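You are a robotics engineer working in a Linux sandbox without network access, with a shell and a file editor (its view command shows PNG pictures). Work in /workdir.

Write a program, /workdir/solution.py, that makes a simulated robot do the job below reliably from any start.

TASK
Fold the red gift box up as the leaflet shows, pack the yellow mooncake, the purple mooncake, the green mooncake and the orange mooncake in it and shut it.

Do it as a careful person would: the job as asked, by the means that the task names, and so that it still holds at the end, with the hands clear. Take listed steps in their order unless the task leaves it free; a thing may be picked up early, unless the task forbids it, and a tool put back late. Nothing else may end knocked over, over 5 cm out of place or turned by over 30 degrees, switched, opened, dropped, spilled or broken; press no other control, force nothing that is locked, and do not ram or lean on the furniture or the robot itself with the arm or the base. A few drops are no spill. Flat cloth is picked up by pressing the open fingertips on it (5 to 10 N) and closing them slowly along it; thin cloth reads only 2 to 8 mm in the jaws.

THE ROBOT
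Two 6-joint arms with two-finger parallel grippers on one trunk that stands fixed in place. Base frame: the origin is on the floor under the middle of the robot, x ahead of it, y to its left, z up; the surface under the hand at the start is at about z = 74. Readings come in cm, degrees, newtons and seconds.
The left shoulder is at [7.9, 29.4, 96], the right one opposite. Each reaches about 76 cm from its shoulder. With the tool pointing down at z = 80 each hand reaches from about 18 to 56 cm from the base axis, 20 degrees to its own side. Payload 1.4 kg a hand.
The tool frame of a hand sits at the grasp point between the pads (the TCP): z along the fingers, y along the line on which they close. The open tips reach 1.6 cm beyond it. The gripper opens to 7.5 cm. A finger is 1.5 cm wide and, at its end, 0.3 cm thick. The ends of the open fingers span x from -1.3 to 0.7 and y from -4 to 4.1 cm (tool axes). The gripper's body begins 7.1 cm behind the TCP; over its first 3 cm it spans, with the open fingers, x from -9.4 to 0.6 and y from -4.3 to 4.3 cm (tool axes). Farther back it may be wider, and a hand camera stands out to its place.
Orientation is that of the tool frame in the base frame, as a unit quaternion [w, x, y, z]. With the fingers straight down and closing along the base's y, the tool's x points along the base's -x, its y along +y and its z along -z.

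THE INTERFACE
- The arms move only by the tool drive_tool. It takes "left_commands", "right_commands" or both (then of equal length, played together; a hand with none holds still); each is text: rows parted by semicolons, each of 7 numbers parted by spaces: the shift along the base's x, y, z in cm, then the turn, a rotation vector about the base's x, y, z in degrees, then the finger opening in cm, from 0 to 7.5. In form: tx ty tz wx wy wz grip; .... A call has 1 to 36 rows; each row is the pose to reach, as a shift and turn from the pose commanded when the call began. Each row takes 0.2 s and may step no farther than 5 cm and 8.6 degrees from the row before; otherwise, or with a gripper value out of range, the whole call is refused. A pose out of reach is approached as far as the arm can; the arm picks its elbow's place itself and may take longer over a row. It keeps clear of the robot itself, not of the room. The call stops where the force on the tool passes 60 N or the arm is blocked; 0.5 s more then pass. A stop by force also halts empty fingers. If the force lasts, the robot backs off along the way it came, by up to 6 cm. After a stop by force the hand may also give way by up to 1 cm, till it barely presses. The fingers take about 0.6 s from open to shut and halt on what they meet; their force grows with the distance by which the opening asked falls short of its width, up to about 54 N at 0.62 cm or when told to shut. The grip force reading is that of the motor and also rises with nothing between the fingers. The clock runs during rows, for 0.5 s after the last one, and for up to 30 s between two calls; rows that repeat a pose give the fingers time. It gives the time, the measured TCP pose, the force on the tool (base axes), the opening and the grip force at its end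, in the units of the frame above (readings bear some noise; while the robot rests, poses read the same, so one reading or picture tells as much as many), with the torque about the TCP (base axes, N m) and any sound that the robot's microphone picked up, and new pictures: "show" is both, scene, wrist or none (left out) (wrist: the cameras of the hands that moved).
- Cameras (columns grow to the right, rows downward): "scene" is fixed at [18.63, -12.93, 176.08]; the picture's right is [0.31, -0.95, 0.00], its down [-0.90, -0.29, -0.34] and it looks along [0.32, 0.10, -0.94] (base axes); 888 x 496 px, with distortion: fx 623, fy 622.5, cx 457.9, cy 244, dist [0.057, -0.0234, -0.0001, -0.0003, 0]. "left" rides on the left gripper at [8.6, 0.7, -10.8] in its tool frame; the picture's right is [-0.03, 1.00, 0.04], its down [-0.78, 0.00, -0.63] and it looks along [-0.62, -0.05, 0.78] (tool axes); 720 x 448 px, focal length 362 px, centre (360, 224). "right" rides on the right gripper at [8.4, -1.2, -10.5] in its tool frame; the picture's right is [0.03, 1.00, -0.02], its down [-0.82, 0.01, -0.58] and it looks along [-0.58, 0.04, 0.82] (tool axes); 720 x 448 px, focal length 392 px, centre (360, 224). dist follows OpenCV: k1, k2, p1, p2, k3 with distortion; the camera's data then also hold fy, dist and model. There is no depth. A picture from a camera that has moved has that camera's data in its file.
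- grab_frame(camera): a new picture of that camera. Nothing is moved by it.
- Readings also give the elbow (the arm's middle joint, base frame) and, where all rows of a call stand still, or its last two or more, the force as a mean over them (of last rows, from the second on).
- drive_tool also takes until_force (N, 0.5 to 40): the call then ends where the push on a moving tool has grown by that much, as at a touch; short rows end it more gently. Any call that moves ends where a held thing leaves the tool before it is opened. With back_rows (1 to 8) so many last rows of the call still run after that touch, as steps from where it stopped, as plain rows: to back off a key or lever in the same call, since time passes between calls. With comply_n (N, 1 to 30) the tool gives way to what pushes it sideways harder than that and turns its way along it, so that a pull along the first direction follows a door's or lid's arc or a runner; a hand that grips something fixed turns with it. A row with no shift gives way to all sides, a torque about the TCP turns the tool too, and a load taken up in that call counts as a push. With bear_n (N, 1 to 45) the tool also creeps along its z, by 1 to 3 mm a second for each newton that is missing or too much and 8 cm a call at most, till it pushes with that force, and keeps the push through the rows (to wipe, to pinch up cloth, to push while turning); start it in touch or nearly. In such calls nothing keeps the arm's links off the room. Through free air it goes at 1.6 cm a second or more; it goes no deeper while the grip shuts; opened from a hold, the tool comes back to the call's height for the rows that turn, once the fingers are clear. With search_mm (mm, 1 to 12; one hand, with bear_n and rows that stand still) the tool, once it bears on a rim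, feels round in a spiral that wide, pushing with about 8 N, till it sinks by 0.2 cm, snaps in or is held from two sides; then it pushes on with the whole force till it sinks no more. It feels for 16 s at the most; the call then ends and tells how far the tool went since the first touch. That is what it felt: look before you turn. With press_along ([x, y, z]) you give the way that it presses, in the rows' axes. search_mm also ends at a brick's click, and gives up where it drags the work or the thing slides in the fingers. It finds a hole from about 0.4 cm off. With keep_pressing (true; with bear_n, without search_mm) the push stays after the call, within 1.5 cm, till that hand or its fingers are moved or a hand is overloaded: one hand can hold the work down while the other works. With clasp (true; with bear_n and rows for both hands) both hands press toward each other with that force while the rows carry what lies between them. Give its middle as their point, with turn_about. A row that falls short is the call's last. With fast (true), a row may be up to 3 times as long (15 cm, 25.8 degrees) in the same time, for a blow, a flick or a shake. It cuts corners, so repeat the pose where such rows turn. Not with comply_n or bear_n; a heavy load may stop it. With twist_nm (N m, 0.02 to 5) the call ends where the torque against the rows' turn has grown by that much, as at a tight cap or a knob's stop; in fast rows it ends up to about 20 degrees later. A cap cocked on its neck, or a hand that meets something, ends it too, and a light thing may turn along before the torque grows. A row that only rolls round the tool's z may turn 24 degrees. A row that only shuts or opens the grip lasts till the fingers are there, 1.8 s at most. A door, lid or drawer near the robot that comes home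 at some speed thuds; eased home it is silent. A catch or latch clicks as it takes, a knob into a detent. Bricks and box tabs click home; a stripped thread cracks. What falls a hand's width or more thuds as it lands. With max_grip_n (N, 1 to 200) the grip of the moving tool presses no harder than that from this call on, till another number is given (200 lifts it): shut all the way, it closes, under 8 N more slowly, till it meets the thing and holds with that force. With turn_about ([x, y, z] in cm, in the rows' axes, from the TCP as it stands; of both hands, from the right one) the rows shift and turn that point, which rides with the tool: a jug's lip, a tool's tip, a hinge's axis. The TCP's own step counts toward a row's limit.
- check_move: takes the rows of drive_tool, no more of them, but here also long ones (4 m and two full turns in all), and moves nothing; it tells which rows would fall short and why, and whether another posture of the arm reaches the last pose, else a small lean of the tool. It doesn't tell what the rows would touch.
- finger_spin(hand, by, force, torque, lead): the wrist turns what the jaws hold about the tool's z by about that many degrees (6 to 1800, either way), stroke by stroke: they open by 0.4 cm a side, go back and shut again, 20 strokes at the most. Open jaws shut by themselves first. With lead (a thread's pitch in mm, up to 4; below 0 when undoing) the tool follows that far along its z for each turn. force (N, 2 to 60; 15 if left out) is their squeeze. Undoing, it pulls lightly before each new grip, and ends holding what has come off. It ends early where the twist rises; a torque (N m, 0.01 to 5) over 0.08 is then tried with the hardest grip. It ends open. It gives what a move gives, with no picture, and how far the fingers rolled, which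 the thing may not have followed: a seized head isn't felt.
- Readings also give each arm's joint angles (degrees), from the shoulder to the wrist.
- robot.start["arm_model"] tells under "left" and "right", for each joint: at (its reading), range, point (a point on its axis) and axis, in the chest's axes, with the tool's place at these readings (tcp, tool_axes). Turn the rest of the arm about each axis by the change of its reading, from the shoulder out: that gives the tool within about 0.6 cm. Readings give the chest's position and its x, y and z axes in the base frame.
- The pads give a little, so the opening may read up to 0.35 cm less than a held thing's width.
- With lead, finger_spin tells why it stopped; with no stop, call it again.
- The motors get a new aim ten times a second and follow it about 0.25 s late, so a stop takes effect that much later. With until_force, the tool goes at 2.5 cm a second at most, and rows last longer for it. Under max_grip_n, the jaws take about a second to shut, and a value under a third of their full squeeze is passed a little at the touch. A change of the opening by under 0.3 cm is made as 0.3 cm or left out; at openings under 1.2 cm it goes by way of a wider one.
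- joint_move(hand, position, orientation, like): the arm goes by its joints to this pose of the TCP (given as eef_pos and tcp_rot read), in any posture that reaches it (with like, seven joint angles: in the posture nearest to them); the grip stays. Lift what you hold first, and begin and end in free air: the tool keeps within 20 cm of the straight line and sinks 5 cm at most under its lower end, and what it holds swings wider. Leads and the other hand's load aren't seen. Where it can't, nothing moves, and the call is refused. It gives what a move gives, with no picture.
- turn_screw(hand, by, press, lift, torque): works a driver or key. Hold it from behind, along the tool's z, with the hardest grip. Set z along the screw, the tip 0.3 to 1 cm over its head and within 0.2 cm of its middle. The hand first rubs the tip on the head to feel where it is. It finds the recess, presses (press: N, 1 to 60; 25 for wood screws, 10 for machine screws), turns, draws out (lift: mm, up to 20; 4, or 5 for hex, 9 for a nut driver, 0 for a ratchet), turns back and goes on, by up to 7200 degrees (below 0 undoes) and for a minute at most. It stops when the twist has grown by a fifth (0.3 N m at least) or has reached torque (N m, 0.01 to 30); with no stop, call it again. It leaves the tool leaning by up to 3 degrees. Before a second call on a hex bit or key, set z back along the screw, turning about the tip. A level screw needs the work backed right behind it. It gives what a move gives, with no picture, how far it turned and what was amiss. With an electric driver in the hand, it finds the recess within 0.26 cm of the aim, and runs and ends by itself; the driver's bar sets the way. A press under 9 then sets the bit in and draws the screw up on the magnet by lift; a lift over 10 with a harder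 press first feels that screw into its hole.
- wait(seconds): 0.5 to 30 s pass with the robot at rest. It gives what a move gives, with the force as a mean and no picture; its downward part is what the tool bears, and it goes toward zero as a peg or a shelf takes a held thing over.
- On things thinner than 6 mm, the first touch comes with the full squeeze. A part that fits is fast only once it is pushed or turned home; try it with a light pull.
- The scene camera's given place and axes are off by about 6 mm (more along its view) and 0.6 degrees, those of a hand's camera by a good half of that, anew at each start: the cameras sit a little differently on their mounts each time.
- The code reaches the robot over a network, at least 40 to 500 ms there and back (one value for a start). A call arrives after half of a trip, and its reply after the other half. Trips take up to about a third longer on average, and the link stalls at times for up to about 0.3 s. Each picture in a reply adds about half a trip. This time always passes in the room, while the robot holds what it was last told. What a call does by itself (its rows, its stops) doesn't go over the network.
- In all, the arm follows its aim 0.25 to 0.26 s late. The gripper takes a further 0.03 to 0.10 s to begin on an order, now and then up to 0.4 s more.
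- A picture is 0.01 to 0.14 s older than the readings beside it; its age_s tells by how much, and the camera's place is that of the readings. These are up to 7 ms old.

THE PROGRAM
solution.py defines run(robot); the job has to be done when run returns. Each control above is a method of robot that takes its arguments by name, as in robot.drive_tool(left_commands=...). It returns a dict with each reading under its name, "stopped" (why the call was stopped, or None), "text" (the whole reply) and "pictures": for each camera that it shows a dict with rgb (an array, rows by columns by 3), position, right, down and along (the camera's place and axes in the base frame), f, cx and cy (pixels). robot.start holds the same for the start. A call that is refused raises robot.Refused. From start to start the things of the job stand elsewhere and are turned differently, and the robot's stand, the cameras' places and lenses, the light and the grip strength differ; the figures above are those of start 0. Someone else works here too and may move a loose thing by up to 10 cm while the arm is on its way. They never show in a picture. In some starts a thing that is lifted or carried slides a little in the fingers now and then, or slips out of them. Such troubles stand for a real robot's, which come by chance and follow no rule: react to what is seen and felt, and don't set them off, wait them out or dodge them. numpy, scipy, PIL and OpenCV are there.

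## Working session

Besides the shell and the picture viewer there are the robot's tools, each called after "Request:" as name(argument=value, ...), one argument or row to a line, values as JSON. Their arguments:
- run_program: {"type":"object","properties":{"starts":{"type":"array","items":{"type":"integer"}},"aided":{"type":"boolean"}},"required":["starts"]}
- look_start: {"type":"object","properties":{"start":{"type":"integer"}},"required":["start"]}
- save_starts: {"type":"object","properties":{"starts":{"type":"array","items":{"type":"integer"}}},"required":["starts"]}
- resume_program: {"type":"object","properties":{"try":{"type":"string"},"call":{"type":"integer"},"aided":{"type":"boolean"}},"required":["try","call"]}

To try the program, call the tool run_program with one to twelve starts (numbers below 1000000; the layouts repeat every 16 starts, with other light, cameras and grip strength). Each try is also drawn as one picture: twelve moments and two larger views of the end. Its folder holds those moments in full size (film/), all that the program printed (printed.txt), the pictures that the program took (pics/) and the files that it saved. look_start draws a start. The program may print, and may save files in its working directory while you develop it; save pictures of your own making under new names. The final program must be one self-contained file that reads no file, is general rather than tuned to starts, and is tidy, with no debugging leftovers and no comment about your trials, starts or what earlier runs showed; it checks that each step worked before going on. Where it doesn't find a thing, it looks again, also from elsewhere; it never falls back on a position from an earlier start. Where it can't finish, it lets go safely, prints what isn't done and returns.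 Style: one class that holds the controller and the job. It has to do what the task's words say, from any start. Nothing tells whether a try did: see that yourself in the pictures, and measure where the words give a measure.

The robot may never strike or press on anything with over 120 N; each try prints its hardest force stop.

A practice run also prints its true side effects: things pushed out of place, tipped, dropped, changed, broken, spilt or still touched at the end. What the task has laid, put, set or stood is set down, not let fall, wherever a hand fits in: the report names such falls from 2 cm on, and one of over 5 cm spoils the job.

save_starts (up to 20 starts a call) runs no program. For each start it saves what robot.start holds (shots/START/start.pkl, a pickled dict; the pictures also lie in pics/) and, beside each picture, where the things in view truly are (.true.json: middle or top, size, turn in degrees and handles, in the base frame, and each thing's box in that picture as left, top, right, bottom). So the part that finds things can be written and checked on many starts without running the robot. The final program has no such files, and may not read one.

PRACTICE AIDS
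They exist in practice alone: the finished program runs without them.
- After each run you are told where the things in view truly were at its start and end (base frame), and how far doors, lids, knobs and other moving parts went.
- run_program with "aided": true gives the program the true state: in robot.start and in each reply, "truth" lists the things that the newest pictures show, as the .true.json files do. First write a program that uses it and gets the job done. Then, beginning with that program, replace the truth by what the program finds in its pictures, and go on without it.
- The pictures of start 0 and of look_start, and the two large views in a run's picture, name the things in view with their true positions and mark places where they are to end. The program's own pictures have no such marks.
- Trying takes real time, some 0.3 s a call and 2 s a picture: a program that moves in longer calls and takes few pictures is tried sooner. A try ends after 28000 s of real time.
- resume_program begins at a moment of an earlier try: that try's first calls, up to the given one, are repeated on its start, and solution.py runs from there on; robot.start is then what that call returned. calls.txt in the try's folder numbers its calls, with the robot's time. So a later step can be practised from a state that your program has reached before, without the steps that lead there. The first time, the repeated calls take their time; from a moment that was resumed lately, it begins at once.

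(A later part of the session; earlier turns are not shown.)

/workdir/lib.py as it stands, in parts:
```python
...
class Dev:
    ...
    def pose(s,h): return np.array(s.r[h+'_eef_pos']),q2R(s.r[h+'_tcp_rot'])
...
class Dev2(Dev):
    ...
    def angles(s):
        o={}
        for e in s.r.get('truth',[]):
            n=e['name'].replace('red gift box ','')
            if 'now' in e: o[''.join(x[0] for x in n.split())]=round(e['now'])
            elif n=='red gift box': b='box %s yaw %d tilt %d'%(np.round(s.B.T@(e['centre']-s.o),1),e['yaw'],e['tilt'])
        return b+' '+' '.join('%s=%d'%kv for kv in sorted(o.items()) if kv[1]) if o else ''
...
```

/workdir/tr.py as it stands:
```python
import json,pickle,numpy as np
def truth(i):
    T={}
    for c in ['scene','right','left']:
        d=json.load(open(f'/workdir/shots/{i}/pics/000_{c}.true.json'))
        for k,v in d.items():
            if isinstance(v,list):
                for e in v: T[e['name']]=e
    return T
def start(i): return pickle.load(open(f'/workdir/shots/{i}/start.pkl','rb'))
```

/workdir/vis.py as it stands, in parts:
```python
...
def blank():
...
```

```bash
mkdir -p /workdir/src; cd /workdir/src; cat > a_head.py <<'EOF'
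"""Folds a roll-end gift box from its flat blank, packs four mooncakes and shuts the lid.

Lengths are in cm and angles in degrees.  The box frame has its origin on the table under the
middle of the box floor, X toward the lid and Y to the left.  Hand poses are those of the point
between the fingertips.  They are written for the left hand and mirrored for the right one.
"""
from collections import namedtuple

import cv2
import numpy as np
from scipy.spatial import cKDTree
from scipy.spatial.distance import cdist
from scipy.spatial.transform import Rotation

X, Y, Z = np.eye(3)
SIDE = {'left': 1, 'right': -1}
OTHER = {'left': 'right', 'right': 'left'}
CAKES = ('yellow', 'purple', 'green', 'orange')

# A waypoint; what is left out stays as it was.  `push` is the force that the fingertips exert.
Way = namedtuple('Way', 'at axes grip push', defaults=(None,) * 4)


def turn(vector):
    """Rotation matrix of a rotation vector."""
    return cv2.Rodrigues(np.radians(np.asarray(vector, float)))[0]


def turn_of(matrix):
    """Rotation vector of a rotation matrix."""
    return Rotation.from_matrix(matrix).as_rotvec(degrees=True)


def sin(angle):
    return np.sin(np.radians(angle))


def cos(angle):
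    return np.cos(np.radians(angle))


def bearing(x, y):
    return np.degrees(np.arctan2(y, x))


def wrap(angle, period=360):
    return (angle + period / 2) % period - period / 2


def tool(yaw=0, ahead=0, inward=0):
    """Tool axes: fingers down, tipped away from the camera, tipped to the right, then yawed."""
    return turn(Z * yaw) @ turn(-X * inward) @ turn(-Y * ahead) @ DOWN


def beads(start, end, radii, count):
    """A row of spheres, each as x, y, z, radius."""
    return np.c_[np.linspace(start, end, count), np.linspace(*radii, count)]


# ---------------------------------------------------------------------------- the arm

DOWN = np.diag([-1., 1, -1])
UPPER_ARM, FOREARM, WRIST_LINK = 26.4, np.array([24.5, 0, 6]), 7.4
WRIST_TO_TIP, TCP_TO_TIP = np.array([4.4, 0, 18.23]), 1.6
LOWEST = np.array([-146, -86, -72, -176, -86, -115.])
HIGHEST = np.array([146, 116, 83, -3, 86, 115.])
STIFFNESS = np.array([80, 80, 80, 10, 10, 10.])        # N m per radian

FINGER = np.vstack([beads([.3, .2, -.25], [-.6, 1.2, -6.6], (.25, 1.2), 8),
                    beads([-.4, .2, -.25], [-5, 1, -5.4], (.25, 1), 8),
                    beads([-1.2, .5, -2.6], [-2.8, 1.2, -6.6], (.5, 1.2), 3),
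                    beads([-4.6, 1.1, -6.9], [-8.3, 1.1, -6.9], (1.1, 1.1), 3)])
PALM = np.vstack([beads([x, -3.2, -9], [x, 3.2, -9], (1.2, 1.2), 4) for x in (-.6, -3.1, -5.7, -8.2)]
                 + [beads([-4.4, 0, -12.1], [-4.4, 0, -19.6], (3, 3), 4),
                    beads([0, .3, -13.3], [7, .9, -13.3], (.8, .8), 5), [[9, 1, -13.3, 2]]])
WRIST = np.array([[8, 0, -7.4, 3.4], [6, 0, -7.4, 3.4], [3, 0, -3, 3], [0, -1, 0, 3.6], [0, 1, 0, 3.6]])
LOWER_LINK = beads([3, 0, 6], [22, 0, 6], (3.3, 3), 7)
UPPER_LINK = beads([0, 0, 10], [0, 0, UPPER_ARM], (4.2, 4.5), 5)
TRUNK = np.array([[-9, -42.7, 77.5], [16.6, 42.7, 85.8]])


def shoulder(hand):
    return np.array([6, 30 * SIDE[hand], 96.])


def links(hand, joints):
    """Origin and axes of the upper arm, the forearm, the wrist and the fingertips."""
    swing = turn(Z * joints[0])
    upper, fore, wrist = (swing @ turn(Y * pitch) for pitch in np.cumsum(joints[1:4]))
    axes = wrist @ turn(X * joints[4]) @ turn(Z * joints[5]) @ DOWN
    root = shoulder(hand) + 2 * swing[:, 0]
    elbow = root + UPPER_ARM * upper[:, 2]
    knuckle = elbow + fore @ FOREARM
    tip = knuckle - WRIST_LINK * wrist[:, 2] + axes @ WRIST_TO_TIP
    return (root, upper), (elbow, fore), (knuckle, wrist), (tip, axes)


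def jacobian(hand, joints):
    """Motion of the fingertips (shift, then turn) per radian of each joint."""
    (root, upper), (elbow, _), (knuckle, wrist), (tip, axes) = links(hand, joints)
    centre = tip - axes @ WRIST_TO_TIP
    about = np.array([Z, upper[:, 1], upper[:, 1], upper[:, 1], wrist[:, 0], -axes[:, 2]])
    arms = tip - np.array([shoulder(hand), root, elbow, knuckle, centre, centre])
    return np.c_[np.cross(about, arms), about].T


def solve_arm(hand, tip, axes):
    """Joint angles for a fingertip pose; at the joints' limits the place counts more than the axes."""
    centre = tip - axes @ WRIST_TO_TIP - shoulder(hand)
    swing = bearing(*centre[:2])
    m = turn(-Z * swing) @ axes @ DOWN
    pitch = bearing(m[2, 2], m[0, 2])
    out = np.hypot(*centre[:2]) - 2 + WRIST_LINK * sin(pitch)
    up = centre[2] + WRIST_LINK * cos(pitch)
    fore = np.linalg.norm(FOREARM)
    bend = (out ** 2 + up ** 2 - UPPER_ARM ** 2 - fore ** 2) / (2 * UPPER_ARM * fore)
    bend = np.degrees(np.arccos(np.clip(bend, -1, 1)))
    lift = bearing(up, out) - bearing(UPPER_ARM + fore * cos(bend), fore * sin(bend))
    elbow = bend - 90 + bearing(FOREARM[0], FOREARM[2])
    exact = np.array([swing, lift, elbow, pitch - lift - elbow,
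                      -bearing(np.hypot(*m[1, :2]), m[1, 2]), bearing(m[1, 1], m[1, 0])])
    joints = np.clip(exact, LOWEST, HIGHEST)
    if (joints == exact).all():
        return joints
    weight = np.array([1, 1, 1, 3, 3, 3.])
    for _ in range(15):
        at, has = links(hand, joints)[3]
        miss = np.r_[tip - at, cv2.Rodrigues(axes @ has.T)[0][:, 0]] * weight
        slope = jacobian(hand, joints) * weight[:, None]
        for _ in range(3):
            step = np.degrees(np.linalg.solve(slope.T @ slope + .3 * np.eye(6), slope.T @ miss))
            slope[:, ((joints <= LOWEST) & (step < 0)) | ((joints >= HIGHEST) & (step > 0))] = 0
        joints = np.clip(joints + step / max(1, np.abs(step).max() / 15), LOWEST, HIGHEST)
        if np.abs(step).max() < .05:
            break
    return joints


# ---------------------------------------------------------------------------- the blank

CARD = .3
FLOOR_X, FLOOR_Y, WALL = 6.4, 9.8, 6.3
EAR_Y, EAR, WALL_TOP, FLAP = 9.5, 6., .7, 13.1
LID_Y, LID, WING, TUCK = 8.76, 12.5, 5.35, 5.8
Panel = namedtuple('Panel', 'parent pivot axis outline')


def cut_blank():
    """The panels as they lie flat, each hinged to its parent."""
    panels = {}

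    def add(name, parent, pivot, away, outline):
        panels[name] = Panel(parent, np.array([*pivot, CARD / 2]), np.cross(away, Z), np.array(outline))

    def both(half):
        return half + [(x, -y) for x, y in reversed(half)]

    top, end = FLOOR_X + WALL, FLOOR_X + WALL + LID
    add('floor', None, (0, 0), X, both([(-FLOOR_X, FLOOR_Y), (FLOOR_X, FLOOR_Y)]))
    for wall, e in (('front', -1), ('back', 1)):
        add(wall + ' wall', 'floor', (e * FLOOR_X, 0), e * X, both([(e * FLOOR_X, EAR_Y), (e * top, EAR_Y)]))
    add('lid', 'back wall', (top, 0), X, both([(top, LID_Y), (end, LID_Y)]))
    corner = [(end + TUCK - 2.8 + 2.8 * sin(a), 5.45 + 2.8 * cos(a)) for a in (0, 30, 60, 90)]
    add('tuck flap', 'lid', (end, 0), X, both([(end, 8.25)] + corner))
    ear = np.array([(6.7, EAR_Y), (6.7, EAR_Y + EAR), (10.8, EAR_Y + EAR), (12.2, 13.2), (12.4, EAR_Y)])
    wing = np.array([(13, LID_Y), (13.2, 9.7), (13.9, 10.9), (15.2, 12.3),
                     (18.1, LID_Y + WING), (22.6, LID_Y + WING), (24.6, LID_Y)])
    creases = FLOOR_Y + np.array([0, WALL, WALL + WALL_TOP, FLAP])
    strips = (('outer wall', FLOOR_X, FLOOR_X), ('wall top', 6.05, 6.05), ('inner wall', 6.05, 5.8))
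    for side, k in SIDE.items():
        for wall, e in (('front', -1), ('back', 1)):
            add(f'{side} {wall} ear', wall + ' wall', (0, k * EAR_Y), k * Y, ear * (e, k))
        add(side + ' lid wing', 'lid', (0, k * LID_Y), k * Y, wing * (1, k))
        parent = 'floor'
        for (name, a, b), near, far in zip(strips, k * creases, k * creases[1:]):
            add(f'{side} {name}', parent, (0, near), k * Y, [(-a, near), (-b, far), (b, far), (a, near)])
            parent = f'{side} {name}'
    return panels


def trace_rims(panels):
    """Each panel's bounding lines, and points on its rim: panel, x, y, outward normal, is it a cut."""
    bounds = np.tile([0, 0, 1.], (len(panels), 10, 1))
    points = []
    for i, panel in enumerate(panels.values()):
        for j, (a, b) in enumerate(zip(panel.outline, np.roll(panel.outline, -1, 0))):
            length = np.linalg.norm(b - a)
            normal = (b - a)[::-1] * (1, -1) / length
            normal *= np.sign(normal @ (a - panel.outline.mean(0)))
            bounds[i, j] = *normal, normal @ a
            count = max(1, int(length / .7))
            points += [(i, *(a + (b - a) * (n + .5) / count), *normal) for n in range(count)]
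    points = np.array(points)
    points = points[(points[:, 1] > -12) | (np.abs(points[:, 2]) > 1.3)]       # not at the thumb notch
    beyond = points[:, 1:3] + .1 * points[:, 3:]
    joined = (bounds[..., :2] @ beyond.T < bounds[..., 2:]).all(1).any(0)
    return bounds, np.c_[points, ~joined]


PANELS = cut_blank()
NAMES = list(PANELS)
BOUNDS, RIM = trace_rims(PANELS)


def carried_by(name):
    """The panel and those on which it hangs."""
    return [name] + carried_by(PANELS[name].parent) if name else []


HANGS_ON = np.array([[other in carried_by(name) for other in NAMES[1:]] for name in NAMES])

# ---------------------------------------------------------------------------- what is estimated
# One vector holds the box (x, y, z, heading), its crease angles, and the errors of the arms
# (base shift and turn, joint offsets, tool turn), of the cameras' mounts and of the newest pictures.

CREASE = {name: 3 + i for i, name in enumerate(NAMES) if i}
ARM = {'left': slice(20, 35), 'right': slice(35, 50)}
MOUNT = {'left': slice(50, 56), 'right': slice(56, 62), 'scene': slice(62, 68)}
JITTER = {'left': slice(68, 74), 'right': slice(74, 80), 'scene': slice(80, 86)}
ARM_SPREAD = [.55] * 3 + [.6] * 3 + [.3, .4, .4, 2, 2, 2] + [.2] * 3
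MOUNT_SPREAD = [.35] * 3 + [.3] * 3
JITTER_SPREAD = [.08] * 3 + [.15] * 3
FIRST_SPREAD = np.array([3, 3, 1.5, 5] + [.1] * 16 + ARM_SPREAD * 2 + MOUNT_SPREAD * 2
                        + [.7, .7, 1.2, .7, .7, .7] + JITTER_SPREAD * 3)


def panel_frames(state):
    """For each panel, the turn and the shift that take it from the flat blank to its place."""
    turns, shifts = [turn(Z * state[3])], [state[:3]]
    for name in NAMES[1:]:
        panel = PANELS[name]
        parent = NAMES.index(panel.parent)
        fold = turn(panel.axis * state[CREASE[name]])
        turns.append(turns[parent] @ fold)
        shifts.append(shifts[parent] + turns[parent] @ (panel.pivot - fold @ panel.pivot))
    return np.array(turns), np.array(shifts)


def true_links(state, hand, motors):
    """The arm's links where they truly are at these motor angles."""
    error = state[ARM[hand]]
    base, foot = turn(error[3:6]), shoulder(hand)
    frames = [(foot + error[:3] + base @ (at - foot), base @ axes)
              for at, axes in links(hand, motors + error[6:12])]
    return frames[:3] + [(frames[3][0], frames[3][1] @ turn(error[12:]))]


def project(picture, pose, points):
    """Pixels at which a camera with this pose sees the points."""
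    seen = (points - pose[0]) @ pose[1]
    flat = seen[..., :2] / np.maximum(seen[..., 2:], .5)
    if 'dist' in picture:
        r = np.minimum((flat ** 2).sum(-1, keepdims=True), 2.5)
        k1, k2, _, _, k3 = picture['dist']
        flat = flat * (1 + r * (k1 + r * (k2 + r * k3)))
    return flat * (picture['f'], picture.get('fy', picture['f'])) + (picture['cx'], picture['cy'])


def sample(image, pixels):
    return cv2.remap(image, pixels.astype(np.float32), None, cv2.INTER_LINEAR)


def redness(rgb):
    smooth = cv2.GaussianBlur(rgb.astype(np.float32), (0, 0), .6)
    return (smooth[..., 0] - smooth[..., 1]) / (smooth[..., 0] + smooth[..., 1] + 12)


EOF
cd ..; python3 -c "
from tr import *
for i in range(24):
    p=start(i)['pictures']['scene'];print(i,p['rgb'].shape,p['f'],p.get('dist'),p.get('model'),np.round(p['position']),np.round(p['along'],2),[k for k in start(i)['pictures']['left'] if k in('dist','fy')])
"
```

```text
0 (496, 888, 3) 623.0 [ 0.057  -0.0234 -0.0001 -0.0003  0.    ] radial [ 19. -13. 176.] [ 0.32  0.1  -0.94] []
1 (496, 888, 3) 659.2 [ 0.0391 -0.0047 -0.0012  0.0001  0.    ] radial [  0. -18. 214.] [ 0.32  0.2  -0.93] []
2 (496, 888, 3) 665.8 [ 0.0994 -0.0187 -0.0001 -0.0004  0.    ] radial [  3. -25. 209.] [ 0.28  0.25 -0.93] []
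3 (496, 888, 3) 642.0 [ 0.0971 -0.0157 -0.0011 -0.0005  0.    ] radial [  5. -33. 212.] [ 0.27  0.16 -0.95] []
4 (496, 888, 3) 624.6 [ 0.0481 -0.0191  0.0006 -0.0006  0.    ] radial [ 15.  10. 178.] [ 0.28 -0.04 -0.96] []
5 (496, 888, 3) 622.9 [ 0.0796 -0.0212 -0.0012 -0.0015  0.    ] radial [  5. -42. 211.] [ 0.21  0.21 -0.96] []
6 (496, 888, 3) 324.0 [ 0.0691  0.0041 -0.0005 -0.0004  0.    ] radial [ 33.   2. 189.] [ 0.04  0.1  -0.99] []
7 (496, 888, 3) 458.0 [ 0.0747 -0.0151  0.0006  0.0007  0.    ] radial [ 37. -24. 183.] [ 0.09  0.31 -0.95] []
8 (496, 888, 3) 526.8 [ 0.0564 -0.0106 -0.001  -0.0002  0.    ] radial [ 37.  30. 149.] [-0.13 -0.63 -0.76] []
9 (496, 888, 3) 598.6 [ 0.0632 -0.0029  0.0013  0.0007  0.    ] radial [ 19.  -7. 182.] [ 0.22  0.04 -0.97] []
10 (496, 888, 3) 679.2 [ 0.0597 -0.018   0.0007 -0.      0.    ] radial [ -8.  55. 119.] [ 0.63 -0.65 -0.42] []
11 (496, 888, 3) 591.4 [ 0.1    -0.0315  0.001   0.      0.    ] radial [ 22.  -4. 182.] [ 0.29  0.01 -0.96] []
12 (496, 888, 3) 502.6 [ 0.0969 -0.0263 -0.0003 -0.0001  0.    ] radial [ 25. -38. 173.] [ 0.22  0.3  -0.93] []
13 (496, 888, 3) 665.8 [ 0.0442  0.0008 -0.001  -0.0004  0.    ] radial [  8.  -9. 209.] [ 0.27  0.18 -0.95] []
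14 (496, 888, 3) 672.4 [ 0.0791  0.0003 -0.0004  0.0005  0.    ] radial [ 18.  -4. 212.] [ 0.21  0.12 -0.97] []
15 (496, 888, 3) 441.0 [ 0.0377 -0.0113  0.001   0.0014  0.    ] radial [ 12. -20. 179.] [ 0.15  0.11 -0.98] []
16 (496, 888, 3) 672.4 [ 0.0632 -0.0308  0.0017  0.0003  0.    ] radial [  5.   8. 211.] [ 0.28 -0.02 -0.96] []
17 (496, 888, 3) 544.7 [ 0.1    -0.0142  0.0008  0.0003  0.    ] radial [ 14.  -7. 183.] [ 0.27  0.1  -0.96] []
18 (496, 888, 3) 624.3 [ 0.0861 -0.0204  0.0001 -0.0013  0.    ] radial [ 18. -38. 208.] [ 0.11  0.35 -0.93] []
19 (496, 888, 3) 560.1 [ 0.0557 -0.0153  0.0012  0.0014  0.    ] radial [ 29. -16. 184.] [ 0.15  0.11 -0.98] []
20 (496, 888, 3) 379.8 [ 0.0641 -0.0296 -0.0019  0.0003  0.    ] radial [ 27.  24. 177.] [ 0.05 -0.21 -0.98] []
21 (496, 888, 3) 419.3 [ 0.1    -0.0333  0.0008 -0.0009  0.    ] radial [  8.  16. 178.] [ 0.21 -0.26 -0.94] []
22 (496, 888, 3) 558.5 [ 0.043  -0.0098 -0.0008  0.0011  0.    ] radial [ 32. -24. 180.] [ 0.13  0.4  -0.9 ] []
23 (496, 888, 3) 425.7 [ 0.0721 -0.0167  0.0005  0.0008  0.    ] radial [ 28.   0. 188.] [ 0.08  0.13 -0.99] []
```

```bash
cd /workdir/src; cat > b_see.py <<'EOF'
View = namedtuple('View', 'camera picture motors red free')


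class Unfinished(Exception):
    """A step that could not be done."""


class GiftBoxJob:
    """The controller of both arms and the job that they do."""

    def __init__(self, robot):
        self.robot = robot
        self.reading = robot.start
        self.state = np.zeros(len(FIRST_SPREAD))
        self.doubt = np.diag(FIRST_SPREAD ** 2)
        self.commanded = {hand: self.read_tcp(hand) for hand in SIDE}
        self.aim = {hand: self.motors(hand) for hand in SIDE}
        self.grip = dict.fromkeys(SIDE, 7.5)
        self.push = {hand: np.zeros(3) for hand in SIDE}
        self.drag = {hand: np.zeros(6) for hand in SIDE}
        self.red_level = {}
        self.first_place = None
        self.cakes = {}

    # ------------------------------------------------------------------------ readings

    def read_tcp(self, hand):
        w, x, y, z = self.reading[hand + '_tcp_rot']
        return np.array(self.reading[hand + '_eef_pos']), Rotation.from_quat([x, y, z, w]).as_matrix()

    def motors(self, hand):
        q, k = self.reading[hand + '_joint angles'], SIDE[hand]
        return np.array([-k * q[0], q[1], q[3] - 90, q[4] - 90, k * (q[5] - 90), k * q[6]])

    def width(self, hand):
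        return self.reading[hand + '_width']

    def angle(self, panel):
        return self.state[CREASE[panel]]

    def body(self, hand, motors=None, grip=None):
        """The arm as spheres, the fingers first."""
        motors = self.motors(hand) if motors is None else motors
        finger = FINGER + (0, (self.width(hand) if grip is None else grip) / 2, 0, 0)
        gripper = np.vstack([finger, finger * (1, -1, 1, 1), PALM * (1, SIDE[hand], 1, 1)])
        parts = zip((gripper, WRIST, LOWER_LINK, UPPER_LINK), true_links(self.state, hand, motors)[::-1])
        return np.vstack([np.c_[part[:, :3] @ axes.T + at, part[:, 3]] for part, (at, axes) in parts])

    # ------------------------------------------------------------------------ seeing

    def camera_pose(self, state, view):
        picture = view.picture
        at = np.array(picture['position'], float)
        axes = np.array([picture['right'], picture['down'], picture['along']], float).T
        if view.camera in SIDE:
            read, read_axes = links(view.camera, view.motors)[3]
            tip, tip_axes = true_links(state, view.camera, view.motors)[3]
            fix = tip_axes @ read_axes.T
            at, axes = tip + fix @ (at - read), fix @ axes
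        error = state[MOUNT[view.camera]] + state[JITTER[view.camera]]
        return at + axes @ error[:3], axes @ turn(error[3:])

    def view(self, camera, picture=None):
        """A picture with its map of red card (+1, else -1) and of where no arm is in the way."""
        picture = picture or self.robot.grab_frame(camera=camera)['pictures'][camera]
        red = redness(picture['rgb'])
        if camera not in self.red_level and (red > .33).mean() > (.005 if camera == 'scene' else .04):
            self.red_level[camera] = np.median(red[red > .33])
        red = np.clip((red - self.red_level.get(camera, .43) + .1) / .06, -1, 1).astype(np.float32)
        view = View(camera, picture, self.motors(camera) if camera in SIDE else None, red, np.ones_like(red))
        pose = self.camera_pose(self.state, view)
        spheres = np.vstack([self.body(hand) for hand in SIDE if hand != camera] + [self.cake_spheres()])
        depths = (spheres[:, :3] - pose[0]) @ pose[1][:, 2]
        for pixel, depth, radius in zip(project(picture, pose, spheres[:, :3]), depths, spheres[:, 3]):
            if depth > radius + 1:
                cv2.circle(view.free, pixel.astype(int).tolist(), int(picture['f'] * (radius + .8) / depth), 0, -1)
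        if camera in SIDE:
            tip, axes = true_links(self.state, camera, view.motors)[3]
            finger = np.array([[.8, -.2, .3], [.8, .6, .3], [-1, -.2, .3], [-9, -.2, -5.6], [.8, -.2, -9],
                               [.8, 2.9, -6], [.8, 2.9, -9], [-9, 2.9, -6]]) + Y * self.width(camera) / 2
            palm = np.array([[x, y, z] for x in (-9, .8) for y in (-4.8, 4.8) for z in (-6.7, -14)])
            for part in (finger, finger * (1, -1, 1), palm):
                hull = cv2.convexHull(project(picture, pose, part @ axes.T + tip).astype(np.int32))
                cv2.fillConvexPoly(view.free, hull, 0)
        return view

    def cake_spheres(self):
        spots = [(*(cake[:3] + turn(Z * cake[3]) @ (x, y, -1.2)), 1.3) for cake in self.cakes.values()
                 for x in (-1.9, 0, 1.9) for y in (-1.9, 0, 1.9)]
        return np.array(spots).reshape(-1, 4)

    def outline(self, view, pose, frames):
        """Rim points at which the camera should see red card end: panel, place, pixel, outward normal."""
        turns, shifts = frames
        eye = np.einsum('pji,pj->pi', turns, pose[0] - shifts)
        panel = RIM[:, 0].astype(int)
        facing = np.sign(eye[panel, 2:] - CARD / 2)
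        points = np.einsum('pij,pj->pi', turns[panel], np.c_[RIM[:, 1:3], (1 + facing) * CARD / 2]) + shifts[panel]
        outward = np.einsum('pij,pj->pi', turns[panel, :, :2], RIM[:, 3:5])
        through = -facing * turns[panel, :, 2]
        pixel, along, within, behind = project(view.picture, pose, np.array(
            [points, points + .1 * np.cross(outward, through), points - outward, points + CARD * through]))
        normal = (along - pixel)[:, ::-1] * (1, -1)
        normal /= np.linalg.norm(normal, axis=1, keepdims=True) + 1e-9
        face = ((pixel - within) * normal).sum(1)
        normal *= np.sign(face)[:, None]
        cut_shows = (RIM[:, 5] > 0) & (((behind - pixel) * normal).sum(1) > 2.2)
        depth = (points - pose[0]) @ pose[1][:, 2]
        keep = np.flatnonzero((np.abs(face) > 2) & (depth > 3) & (sample(view.free, pixel[None])[0] > .99))
        rays = points[keep] - pose[0]
        beside = rays + (normal[keep] @ pose[1][:, :2].T) * (.25 + depth[keep, None] * 2 / view.picture['f'])

        def first_hit(rays):
            local = rays @ turns
            reach = (CARD / 2 - eye[:, 2:]) / (local[..., 2] + 1e-9)
            spots = eye[:, None, :2] + local[..., :2] * reach[..., None]
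            hit = (BOUNDS[..., :2] @ spots.transpose(0, 2, 1) < BOUNDS[..., 2:] + .05).all(1) & (reach > 0)
            hit &= np.arange(len(NAMES))[:, None] != panel[keep]
            return np.where(hit, reach, np.inf).min(0)

        keep = keep[(first_hit(rays) > 1) & (cut_shows[keep] | np.isinf(first_hit(beside)))]
        return panel[keep], points[keep], pixel[keep], normal[keep]

    @staticmethod
    def find_edges(view, pixel, normal, reach):
        """How far along each normal the nearest end of red card lies, and whether there is one."""
        steps = np.arange(-reach - 3, reach + 4)
        lines = pixel[:, None] + normal[:, None] * steps[:, None]
        red = sample(view.red, lines)
        ends = ((red[:, 3:-3] > 0) & (red[:, 4:-2] <= 0) & (red[:, 1:-5] + red[:, 2:-4] > 1)
                & (sample(view.free, lines)[:, 5:-1] > .99))
        best = np.where(ends, np.abs(steps[3:-3]), 999).argmin(1)
        rows = np.arange(len(best))
        inner, outer = red[rows, best + 3], red[rows, best + 4]
        return steps[best + 3] + inner / np.maximum(inner - outer, 1e-3), ends[rows, best]

    def camera_slopes(self, view):
        """Shift and turn of the camera per unit of each estimated quantity."""
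        at, axes = self.camera_pose(self.state, view)
        slopes = np.zeros((6, len(self.state)))
        for i in np.r_[MOUNT[view.camera], JITTER[view.camera], ARM.get(view.camera, slice(0))]:
            moved = self.state.copy()
            moved[i] += .1
            new_at, new_axes = self.camera_pose(moved, view)
            spin = np.linalg.solve(axes.T, new_axes.T).T
            slopes[:, i] = np.r_[new_at - at, (spin - spin.T)[[2, 0, 1], [1, 2, 0]] / 2] * 10
        return slopes

    def fit(self, views, slopes, state, reaches):
        """Moves the estimate until the box's outline lies on the edges in the views."""
        prior = np.linalg.inv(self.doubt)
        state, known = state.copy(), prior
        for reach in reaches:
            turns, shifts = frames = panel_frames(state)
            hinges = np.array([turns[i] @ PANELS[name].axis for i, name in enumerate(NAMES)])[1:]
            pivots = np.array([turns[i] @ PANELS[name].pivot + shifts[i] for i, name in enumerate(NAMES)])[1:]
            rows, misses = [np.zeros((0, len(state)))], [np.zeros(0)]
            for view, slope in zip(views, slopes):
                at, axes = pose = self.camera_pose(state, view)
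                panel, points, pixel, normal = self.outline(view, pose, frames)
                if not len(panel):
                    continue
                miss, found = self.find_edges(view, pixel, normal, reach)
                seen = (points - at) @ axes
                pull = (np.c_[normal, -(normal * seen[:, :2]).sum(1) / seen[:, 2]] @ axes.T
                        * view.picture['f'] / seen[:, 2:])
                row = -np.c_[pull, np.cross(points - at, pull)] @ slope
                row[:, :3] = pull
                row[:, 3] = np.radians(np.cross(points - state[:3], pull)[:, 2])
                row[:, 4:20] = HANGS_ON[panel] * np.radians(np.cross(points, pull) @ hinges.T
                                                           + pull @ np.cross(pivots, hinges).T)
                rows.append(row[found])
                misses.append(miss[found])
            rows, misses, step = np.vstack(rows), np.concatenate(misses), np.zeros(len(state))
            for scale in (reach, reach / 2, reach / 3, reach / 3):
                weighted = rows.T / (1 + ((misses - rows @ step) / scale) ** 2) ** 2 / (reach / 2.5) ** 2
                known = prior + weighted @ rows
                step = np.linalg.solve(known, weighted @ misses + prior @ (self.state - state))
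            state += step
        return state, known

    def agreement(self, views, state):
        """How well the views bear the estimate out: a score, and the share of the outline that is found."""
        turns, shifts = frames = panel_frames(state)
        score = found = expected = 0
        for view in views:
            pose = self.camera_pose(state, view)
            _, _, pixel, normal = self.outline(view, pose, frames)
            if len(pixel):
                miss, there = self.find_edges(view, pixel, normal, 6)
                found += (there * np.exp(-(miss / 3) ** 2)).sum()
                expected += len(pixel)
            drawn = np.zeros(view.red[::4, ::4].shape, np.uint8)
            for panel, spin, shift in zip(PANELS.values(), turns, shifts):
                corners = project(view.picture, pose, panel.outline @ spin[:, :2].T + spin[:, 2] * CARD / 2 + shift)
                cv2.fillConvexPoly(drawn, (corners * 4).astype(np.int32), 1, shift=4)
            wrong = (drawn > 0) != (view.red[::4, ::4] > 0)
            cell = 4 * np.linalg.norm(pose[0] - state[:3]) / view.picture['f']
            score -= (wrong * view.free[::4, ::4]).sum() * cell ** 2
        return score + 1.5 * found - .5 * expected, found / max(expected, 30)

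    def observe(self, *cameras, views=()):
        """Looks through the cameras and updates the estimate; tells the share of the outline that fits."""
        views = list(views) + [self.view(camera) for camera in cameras]
        for view in views:
            self.forget(JITTER[view.camera], 0, JITTER_SPREAD)
            if view.camera in SIDE:
                self.doubt[ARM[view.camera], ARM[view.camera]] += np.eye(15) * .03 ** 2
        slopes = [self.camera_slopes(view) for view in views]
        spread = np.sqrt(np.diag(self.doubt))

        def rate(state):
            score, share = self.agreement(views, state)
            return score - (((state - self.state)[:20] / spread[:20]) ** 2).sum(), share

        def settle(state):
            state = self.fit(views, slopes, state, (40, 28, 18, 12, 8))[0]
            for i in 4 + np.flatnonzero(spread[4:20] > 5):
                trials = np.tile(state, (32, 1))
                trials[1:, i] = np.clip(self.state[i] + np.linspace(-3, 3, 31) * spread[i], -30, 178)
                state = max(trials, key=rate)
            state, known = self.fit(views, slopes, state, (12, 8, 5, 4, 4))
            return (*rate(state), state, known)

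        best = settle(self.state)
        for stray in np.vstack([np.eye(4)[[0, 1, 3]] * size for size in (1.5, -1.5, 3.5, -3.5)]):
            if best[1] > .72:
                break
            guess = self.state.copy()
            guess[:4] += stray * np.maximum(spread[:4], (1, 1, 0, 4))
            best = max(best, settle(guess), key=lambda result: result[0])
        if best[1] > .4:
            self.state, self.doubt = best[2], np.linalg.inv(best[3])
        return best[1]

    def forget(self, part, value, spread):
        part = np.r_[part]
        self.state[part] = value
        self.doubt[part, :] = self.doubt[:, part] = 0
        self.doubt[part, part] = np.square(spread)

    def expect(self, angles=None, slide=.5, spread=12):
        """After a touch the box may have slid, and these creases should stand near these angles."""
        self.doubt[:20, :20] += np.diag([slide, slide, 0, 4 * slide] + [2] * 16) ** 2
        for name, angle in (angles or {}).items():
            self.forget(CREASE[name], angle, spread)

    def find_blank(self, views):
        """A first guess of where the flat blank lies, from the views laid out on the table top."""
        ground = np.stack(np.meshgrid(np.arange(-30., 120), np.arange(-90., 90), 74.3, indexing='ij'), -1)[:, :, 0]
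        plan = 0
        for view in views:
            pose = self.camera_pose(self.state, view)
            ahead = (ground - pose[0]) @ pose[1][:, 2] > 3
            plan = plan + sample((view.red + .4) * view.free, project(view.picture, pose, ground)) * ahead
        matches = []
        for heading in range(-180, 180, 3):
            shape = np.zeros((75, 75), np.float32)
            for panel in PANELS.values():
                corners = panel.outline @ turn(Z * heading)[:2, :2].T + 37
                cv2.fillConvexPoly(shape, (corners[:, ::-1] * 16).astype(np.int32), 1, shift=4)
            shape = 1.5 * shape - .5 * cv2.dilate(shape, np.ones((7, 7)))
            _, score, _, (column, row) = cv2.minMaxLoc(cv2.matchTemplate(plan, shape, cv2.TM_CCORR))
            matches.append((score, *ground[row + 37, column + 37] - CARD * Z, heading))
        self.forget(slice(4), max(matches)[1:], FIRST_SPREAD[:4])

    def find_fingertips(self, views):
        """Corrects the mount of a hand's camera by where it sees the open fingertips."""
        hand, picture = views[-1].camera, views[-1].picture
        bright = cv2.GaussianBlur(np.max([v.picture['rgb'][..., 0] for v in views], 0).astype(np.float32), (0, 0), .8)
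        corners = np.array([[.45, k * (self.width(hand) / 2 + .19), -.05] for k in (1, -1)])

        def expected(state):
            tip, axes = true_links(state, hand, views[-1].motors)[3]
            return project(picture, self.camera_pose(state, views[-1]), corners @ axes.T + tip).ravel()

        self.forget(JITTER[hand], 0, JITTER_SPREAD)
        seen = []
        for left, top in expected(self.state).reshape(2, 2).astype(int) - 50:
            window = bright[top:top + 115, left:left + 100]
            dark, ground = np.percentile(window[-15:], 12), np.percentile(window[:25], 30)
            _, labels = cv2.connectedComponents((window < (dark + ground) / 2).astype(np.uint8))
            rows, columns = np.nonzero(labels == 1 + np.bincount(labels[-1], minlength=2)[1:].argmax())
            if ground < 1.6 * dark or not len(rows) or rows[0] == 0 or (rows < rows[0] + 3).sum() > 30:
                return False
            seen += [left + columns[rows < rows[0] + 3].mean(), top + rows[0] - .5]
        slope = np.zeros((4, len(self.state)))
        for i in np.r_[MOUNT[hand]]:
            slope[:, i] = (expected(self.state + .1 * np.eye(len(self.state))[i]) - expected(self.state)) * 10
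        miss = seen - expected(self.state)
        weight = np.linalg.inv(slope @ self.doubt @ slope.T + np.eye(4) * 1.5)
        if miss @ weight @ miss > 25:
            return False
        gain = self.doubt @ slope.T @ weight
        self.state = self.state + gain @ miss
        self.doubt = self.doubt - gain @ slope @ self.doubt
        return True

EOF
cat > c_move.py <<'EOF'
    # ------------------------------------------------------------------------ moving

    def frame(self, hand, place=None):
        """Origin and axes in which a hand's waypoints are given; the right hand's are mirrored."""
        place = self.state if place is None else place
        return np.array(place[:3]), turn(Z * place[3]) * (1, SIDE[hand], 1)

    def tip(self, hand, motors=None, place=None):
        """Where the fingertips are, in the terms of the hand's waypoints."""
        origin, frame = self.frame(hand, place)
        at, axes = true_links(self.state, hand, self.motors(hand) if motors is None else motors)[3]
        return frame.T @ (at - origin), frame.T @ axes * (1, SIDE[hand], 1)

    def solve(self, hand, way, place=None):
        """The motor angles that truly bring the fingertips to a waypoint."""
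        origin, frame = self.frame(hand, place)
        error, foot = self.state[ARM[hand]], shoulder(hand)
        base = turn(error[3:6])
        at = foot + base.T @ (origin + frame @ way.at - foot - error[:3])
        axes = base.T @ (frame @ way.axes * (1, SIDE[hand], 1)) @ turn(-error[12:])
        return solve_arm(hand, at, axes, error[6:12])

    def clearance(self, hand, motors, grip, obstacles, fingers=True):
        """The gap between the arm and the box, the cakes, the other arm, the trunk, the table and the leaflet."""
        card, spheres = obstacles
        body = self.body(hand, motors, grip)
        at, radius = body[:, :3], body[:, 3]
        first = 0 if fingers else 2 * len(FINGER)
        behind = (at - self.first_place[:3]) @ turn(Z * self.first_place[3])
        gaps = [(cdist(at, spheres[:, :3]) - spheres[:, 3]).min(1) - radius,
                (card.query(at, distance_upper_bound=12)[0] - radius - CARD)[first:],
                (at[:, 2] - radius - self.state[2])[first:]]
        for points, (low, high) in ((at, TRUNK), (behind, LEAFLET)):
            outside = np.maximum(low - points, points - high)
            gaps.append(np.linalg.norm(np.maximum(outside, 0), axis=1) + np.minimum(outside.max(1), 0) - radius)
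        return np.array([gap.min() for gap in gaps])

    def obstacles(self, hand, state=None):
        turns, shifts = panel_frames(self.state if state is None else state)
        card = np.einsum('pij,pj->pi', turns[FACES[0], :, :2], FACES[1]) + shifts[FACES[0]]
        return cKDTree(card), np.vstack([self.body(OTHER[hand]), self.cake_spheres()])

    def play(self, rows, **options):
        """Drives the hands through rows of motor angles, opening and push (base axes).

        The joints are soft and stick, so each aim is set beyond the wanted angles by the joints'
        friction and by what the push bends them."""
        aims = {hand: [] for hand in rows}
        for hand, steps in rows.items():
            for motors, grip, push in steps:
                self.drag[hand] = np.clip(self.drag[hand] + (motors - self.aim[hand]) / .4, -1, 1)
                slope = jacobian(hand, motors)
                friction = np.array([.3, .2 + .024 * np.linalg.norm(slope[:2, 0]), .9, .9, .7, .9])
                bent = np.degrees(slope[:3].T @ push / 100 / STIFFNESS)
                aim = np.clip(motors + friction * self.drag[hand] + bent, LOWEST - 2, HIGHEST + 2)
                tip, axes = links(hand, aim)[3]
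                aims[hand].append((tip - TCP_TO_TIP * axes[:, 2], axes, grip))
                self.aim[hand], self.grip[hand], self.push[hand] = motors, grip, push
        paths = {hand: [] for hand in rows}
        for i in range(max(map(len, aims.values()))):
            ends = {hand: ((paths[hand] or [self.commanded[hand]])[-1], aims[hand][min(i, len(aims[hand]) - 1)])
                    for hand in rows}
            count = 1 + int(max(max(np.linalg.norm(b[0] - a[0]) / 4.8, np.linalg.norm(turn_of(b[1] @ a[1].T)) / 8.4)
                                for a, b in ends.values()))
            for hand, (a, b) in ends.items():
                paths[hand] += [(a[0] + (b[0] - a[0]) * t, turn(turn_of(b[1] @ a[1].T) * t) @ a[1], b[2])
                                for t in np.arange(1, count + 1) / count]
        for i in range(0, max(map(len, paths.values())), 36):
            commands = {}
            for hand, path in paths.items():
                at, axes = self.commanded[hand]
                commands[hand + '_commands'] = ';'.join(
                    ' '.join(f'{number:.3f}' for number in (*(row[0] - at), *turn_of(row[1] @ axes.T), row[2]))
                    for row in path[i:i + 36])
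                self.commanded[hand] = path[i:i + 36][-1][:2]
            self.reading = self.robot.drive_tool(**commands, **options)
            if self.reading['stopped'] or any('out of reach' in key for key in self.reading):
                raise Unfinished('a move ended early')

    def rows(self, hand, ways, speed=1.5, place=None):
        """Rows along straight lines through the waypoints, at `speed` cm a row."""
        frame = self.frame(hand, place)[1]
        last = Way(*self.tip(hand, self.aim[hand], place), self.grip[hand], frame.T @ self.push[hand])
        rows = []
        for way in ways:
            way = Way(*(old if new is None else np.asarray(new, float) for old, new in zip(last, way)))
            shift, spin, gain = way.at - last.at, turn_of(way.axes @ last.axes.T), way.push - last.push
            count = 1 + int(max(np.linalg.norm(shift) / speed, np.linalg.norm(spin) / 6,
                                np.linalg.norm(gain) / 3, abs(way.grip - last.grip) / 2 / speed))
            for t in np.arange(1, count + 1) / count:
                motors = self.solve(hand, Way(last.at + shift * t, turn(spin * t) @ last.axes), place)
                rows.append((motors, last.grip + (way.grip - last.grip) * t, frame @ (last.push + gain * t)))
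            last = way
        return rows

    def move(self, hand, *ways, speed=1.5, place=None, **options):
        self.play({hand: self.rows(hand, ways, speed, place)}, **options)

    @staticmethod
    def sweep(hand, stops):
        """Evenly spaced motor angles through the stops."""
        path = []
        for a, b in zip(stops, stops[1:]):
            rate = jacobian(hand, (a + b) / 2) @ np.radians(b - a)
            count = 1 + int(max(np.linalg.norm(rate[:3]) / 2.5, np.degrees(np.linalg.norm(rate[3:])) / 7,
                                np.abs(b - a).max() / 8))
            path += list(np.linspace(a, b, count + 1)[1:])
        return path

    def travel(self, hand, way, place=None):
        """Brings the hand through free air to a waypoint, round whatever stands between."""
        grip = self.grip[hand] if way.grip is None else way.grip
        obstacles = self.obstacles(hand)
        ends = self.aim[hand], self.solve(hand, way, place)
        poses = [links(hand, end)[3] for end in ends]
        wanted = [min(2, self.clearance(hand, end, grip, obstacles).min()) for end in ends]
        chance = np.random.default_rng(0)
        best = None
        for attempt in range(60):
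            lift = Z * (2 + attempt % 5 * 4) + chance.normal(size=(2, 3)) * min(attempt // 5 * 2, 7)
            vias = [solve_arm(hand, at + by, axes) for (at, axes), by in zip(poses, lift)] if attempt else []
            path = self.sweep(hand, [ends[0], *vias, ends[1]])
            gaps = np.array([self.clearance(hand, motors, grip, obstacles).min() for motors in path])
            steps = np.arange(len(path))
            short = np.minimum(2, np.minimum(wanted[0] + .3 * steps, wanted[1] + .3 * steps[::-1])) - gaps
            cost = (np.maximum(short, 0) ** 2).sum() + .02 * len(path)
            if best is None or cost < best[0]:
                best = cost, path
            if short.max() < .3:
                break
        self.play({hand: [(motors, grip, np.zeros(3)) for motors in best[1]]})

EOF
python3 - <<'EOF'
s=open('a_head.py').read()
s=s.replace('''def solve_arm(hand, tip, axes):
    """Joint angles for a fingertip pose; at the joints' limits the place counts more than the axes."""''','''def solve_arm(hand, tip, axes, offsets=0):
    """Motor angles for a fingertip pose; at the joints' limits the place counts more than the axes."""''')
s=s.replace("bearing(m[1, 1], m[1, 0])])\n","bearing(m[1, 1], m[1, 0])]) - offsets\n")
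s=s.replace("at, has = links(hand, joints)[3]","at, has = links(hand, joints + offsets)[3]").replace("slope = jacobian(hand, joints) * weight","slope = jacobian(hand, joints + offsets) * weight")
s=s.replace("TRUNK = np.array([[-9, -42.7, 77.5], [16.6, 42.7, 85.8]])\n","TRUNK = np.array([[-9, -42.7, 77.5], [16.6, 42.7, 85.8]])\nLEAFLET = np.array([[31, -30, 0], [60, 30, 32]])       # the room kept free behind the flat blank\n")
s=s.replace('''PANELS = cut_blank()
NAMES = list(PANELS)
BOUNDS, RIM = trace_rims(PANELS)
''','''def dot_faces(bounds, rim):
    """Points all over the panels: the panel of each, and its place on the flat blank."""
    grid = np.mgrid[-13:32:1.2, -24:24:1.2].reshape(2, -1)
    panel, spot = np.nonzero((bounds[..., :2] @ grid < bounds[..., 2:]).all(1))
    return np.r_[panel, rim[:, 0].astype(int)], np.r_[grid.T[spot], rim[:, 1:3]]


PANELS = cut_blank()
NAMES = list(PANELS)
BOUNDS, RIM = trace_rims(PANELS)
FACES = dot_faces(BOUNDS, RIM)
''')
open('a_head.py','w').write(s)
EOF
cd ..; cat > build.sh <<'EOF'
cd /workdir; cat src/*.py > job.py
EOF
sh build.sh; cat > t6.py <<'EOF'
from job import *
import tr,time
np.set_printoptions(suppress=True,linewidth=200,precision=2)
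class R: pass
for i in range(24):
    r=R();r.start=tr.start(i);j=GiftBoxJob(r);t=time.time()
    V=[j.view(c,p) for c,p in r.start['pictures'].items()]
    f=[j.find_fingertips([v]) for v in V if v.camera!='scene']
    j.find_blank(V);g=j.state[:4].copy();s=j.observe(views=V);b=tr.truth(i)['red gift box'];T=np.r_[b['centre'][:2],b['foot_top_z'][0],b['yaw']+90]
    print(i,f,g-T,j.state[:4]-T,'%.2f'%s,[round(j.agreement([v],j.state)[1],2).item() for v in V],'%.1fs'%(time.time()-t))
EOF
python3 t6.py
```

```text
0 [True, False] [-0.1  0.2  0.  -2. ] [ 0.15 -0.37 -0.16 -0.53] 0.96 [0.98, 0.94, 0.96] 0.2s
1 [True, True] [0.5 1.2 0.8 0. ] [ 0.27 -0.04 -0.1   0.5 ] 0.85 [0.66, 0.96, 0.95] 0.1s
2 [True, True] [ 0.7 -0.1 -0.9  2. ] [ 0.07  0.27 -0.12  0.28] 0.94 [0.9, 0.95, 0.95] 0.1s
3 [True, True] [-0.1  1.2 -0.9 -3. ] [ 0.89 -0.05 -0.03  0.16] 0.96 [0.95, 0.95, 0.97] 0.1s
4 [True, True] [-0.2  0.1  0.9  0. ] [ 0.4   0.23  0.14 -0.33] 0.96 [0.97, 0.96, 0.91] 0.1s
5 [False, True] [ 0.6 -1.2 -0.8  0. ] [ 0.12 -0.41 -0.1  -0.27] 0.95 [0.94, 0.97, 0.94] 0.1s
6 [True, True] [-1.2  0.5  0.9  2. ] [ 0.24 -0.46 -0.46  0.16] 0.97 [0.99, 0.95, 0.95] 0.1s
7 [False, True] [ 1.3  0.5 -0.9  1. ] [ 0.17 -0.1  -0.06  0.05] 0.92 [0.98, 0.72, 0.93] 0.1s
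8 [False, True] [-0.3  0.5  0.3  1. ] [-0.46 -0.07 -0.08 -0.78] 0.90 [0.9, 0.89, 0.93] 0.1s
9 [True, True] [-1.4 -0.7  0.7 -1. ] [ 0.74 -0.14  0.2   0.37] 0.95 [0.97, 0.95, 0.92] 0.1s
10 [True, True] [ 0.4  0.  -0.4 -1. ] [ 0.17  0.54 -0.24  0.39] 0.84 [0.7, 0.96, 0.94] 0.1s
11 [True, True] [ 0.6 -0.4 -0.7  1. ] [ 0.54  0.07 -0.18 -0.36] 0.96 [0.98, 0.9, 0.95] 0.1s
12 [True, False] [-0.4 -0.6  0.6  0. ] [-0.03 -0.02 -0.18  0.41] 0.97 [0.98, 0.95, 0.97] 0.1s
13 [True, True] [ 0.5 -0.6 -0.9  1. ] [ 0.58  0.11 -0.12  0.23] 0.96 [0.97, 0.93, 0.97] 0.1s
14 [True, True] [-1.5  0.4  0.5  0. ] [ 0.56  0.27 -0.06  0.93] 0.95 [0.93, 0.94, 0.97] 0.1s
15 [True, True] [ 0.7 -0.1 -0.6 -1. ] [ 0.41  0.21 -0.39  0.24] 0.96 [0.94, 0.96, 0.95] 0.1s
16 [True, True] [-0.1  0.2  0.  -2. ] [ 0.25 -0.3  -0.23 -0.11] 0.95 [0.97, 0.97, 0.93] 0.1s
17 [True, True] [0.5 1.2 0.8 0. ] [ 0.24  0.07 -0.16 -0.01] 0.84 [0.65, 0.91, 0.95] 0.1s
18 [True, True] [ 0.7 -0.1 -0.9  2. ] [ 0.15  0.21 -0.41  0.44] 0.96 [0.95, 0.95, 0.98] 0.1s
19 [True, True] [-0.1  0.2 -0.9 -3. ] [ 0.67 -0.24 -0.17  0.16] 0.94 [0.98, 0.92, 0.94] 0.1s
20 [True, True] [-0.2 -0.9  0.9  0. ] [ 0.26 -0.02 -0.22 -0.01] 0.95 [0.96, 0.95, 0.92] 0.1s
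21 [False, True] [ 1.6 -0.2 -0.8  0. ] [ 0.29 -0.38 -0.68 -0.35] 0.96 [0.98, 0.97, 0.92] 0.1s
22 [True, True] [-0.2  0.5  0.9  2. ] [ 0.31 -0.39 -0.02 -0.05] 0.93 [0.99, 0.74, 0.94] 0.1s
23 [True, True] [-0.7  0.5 -0.9  1. ] [ 0.08  0.03 -0.23  0.19] 0.96 [0.98, 0.91, 0.93] 0.1s
```

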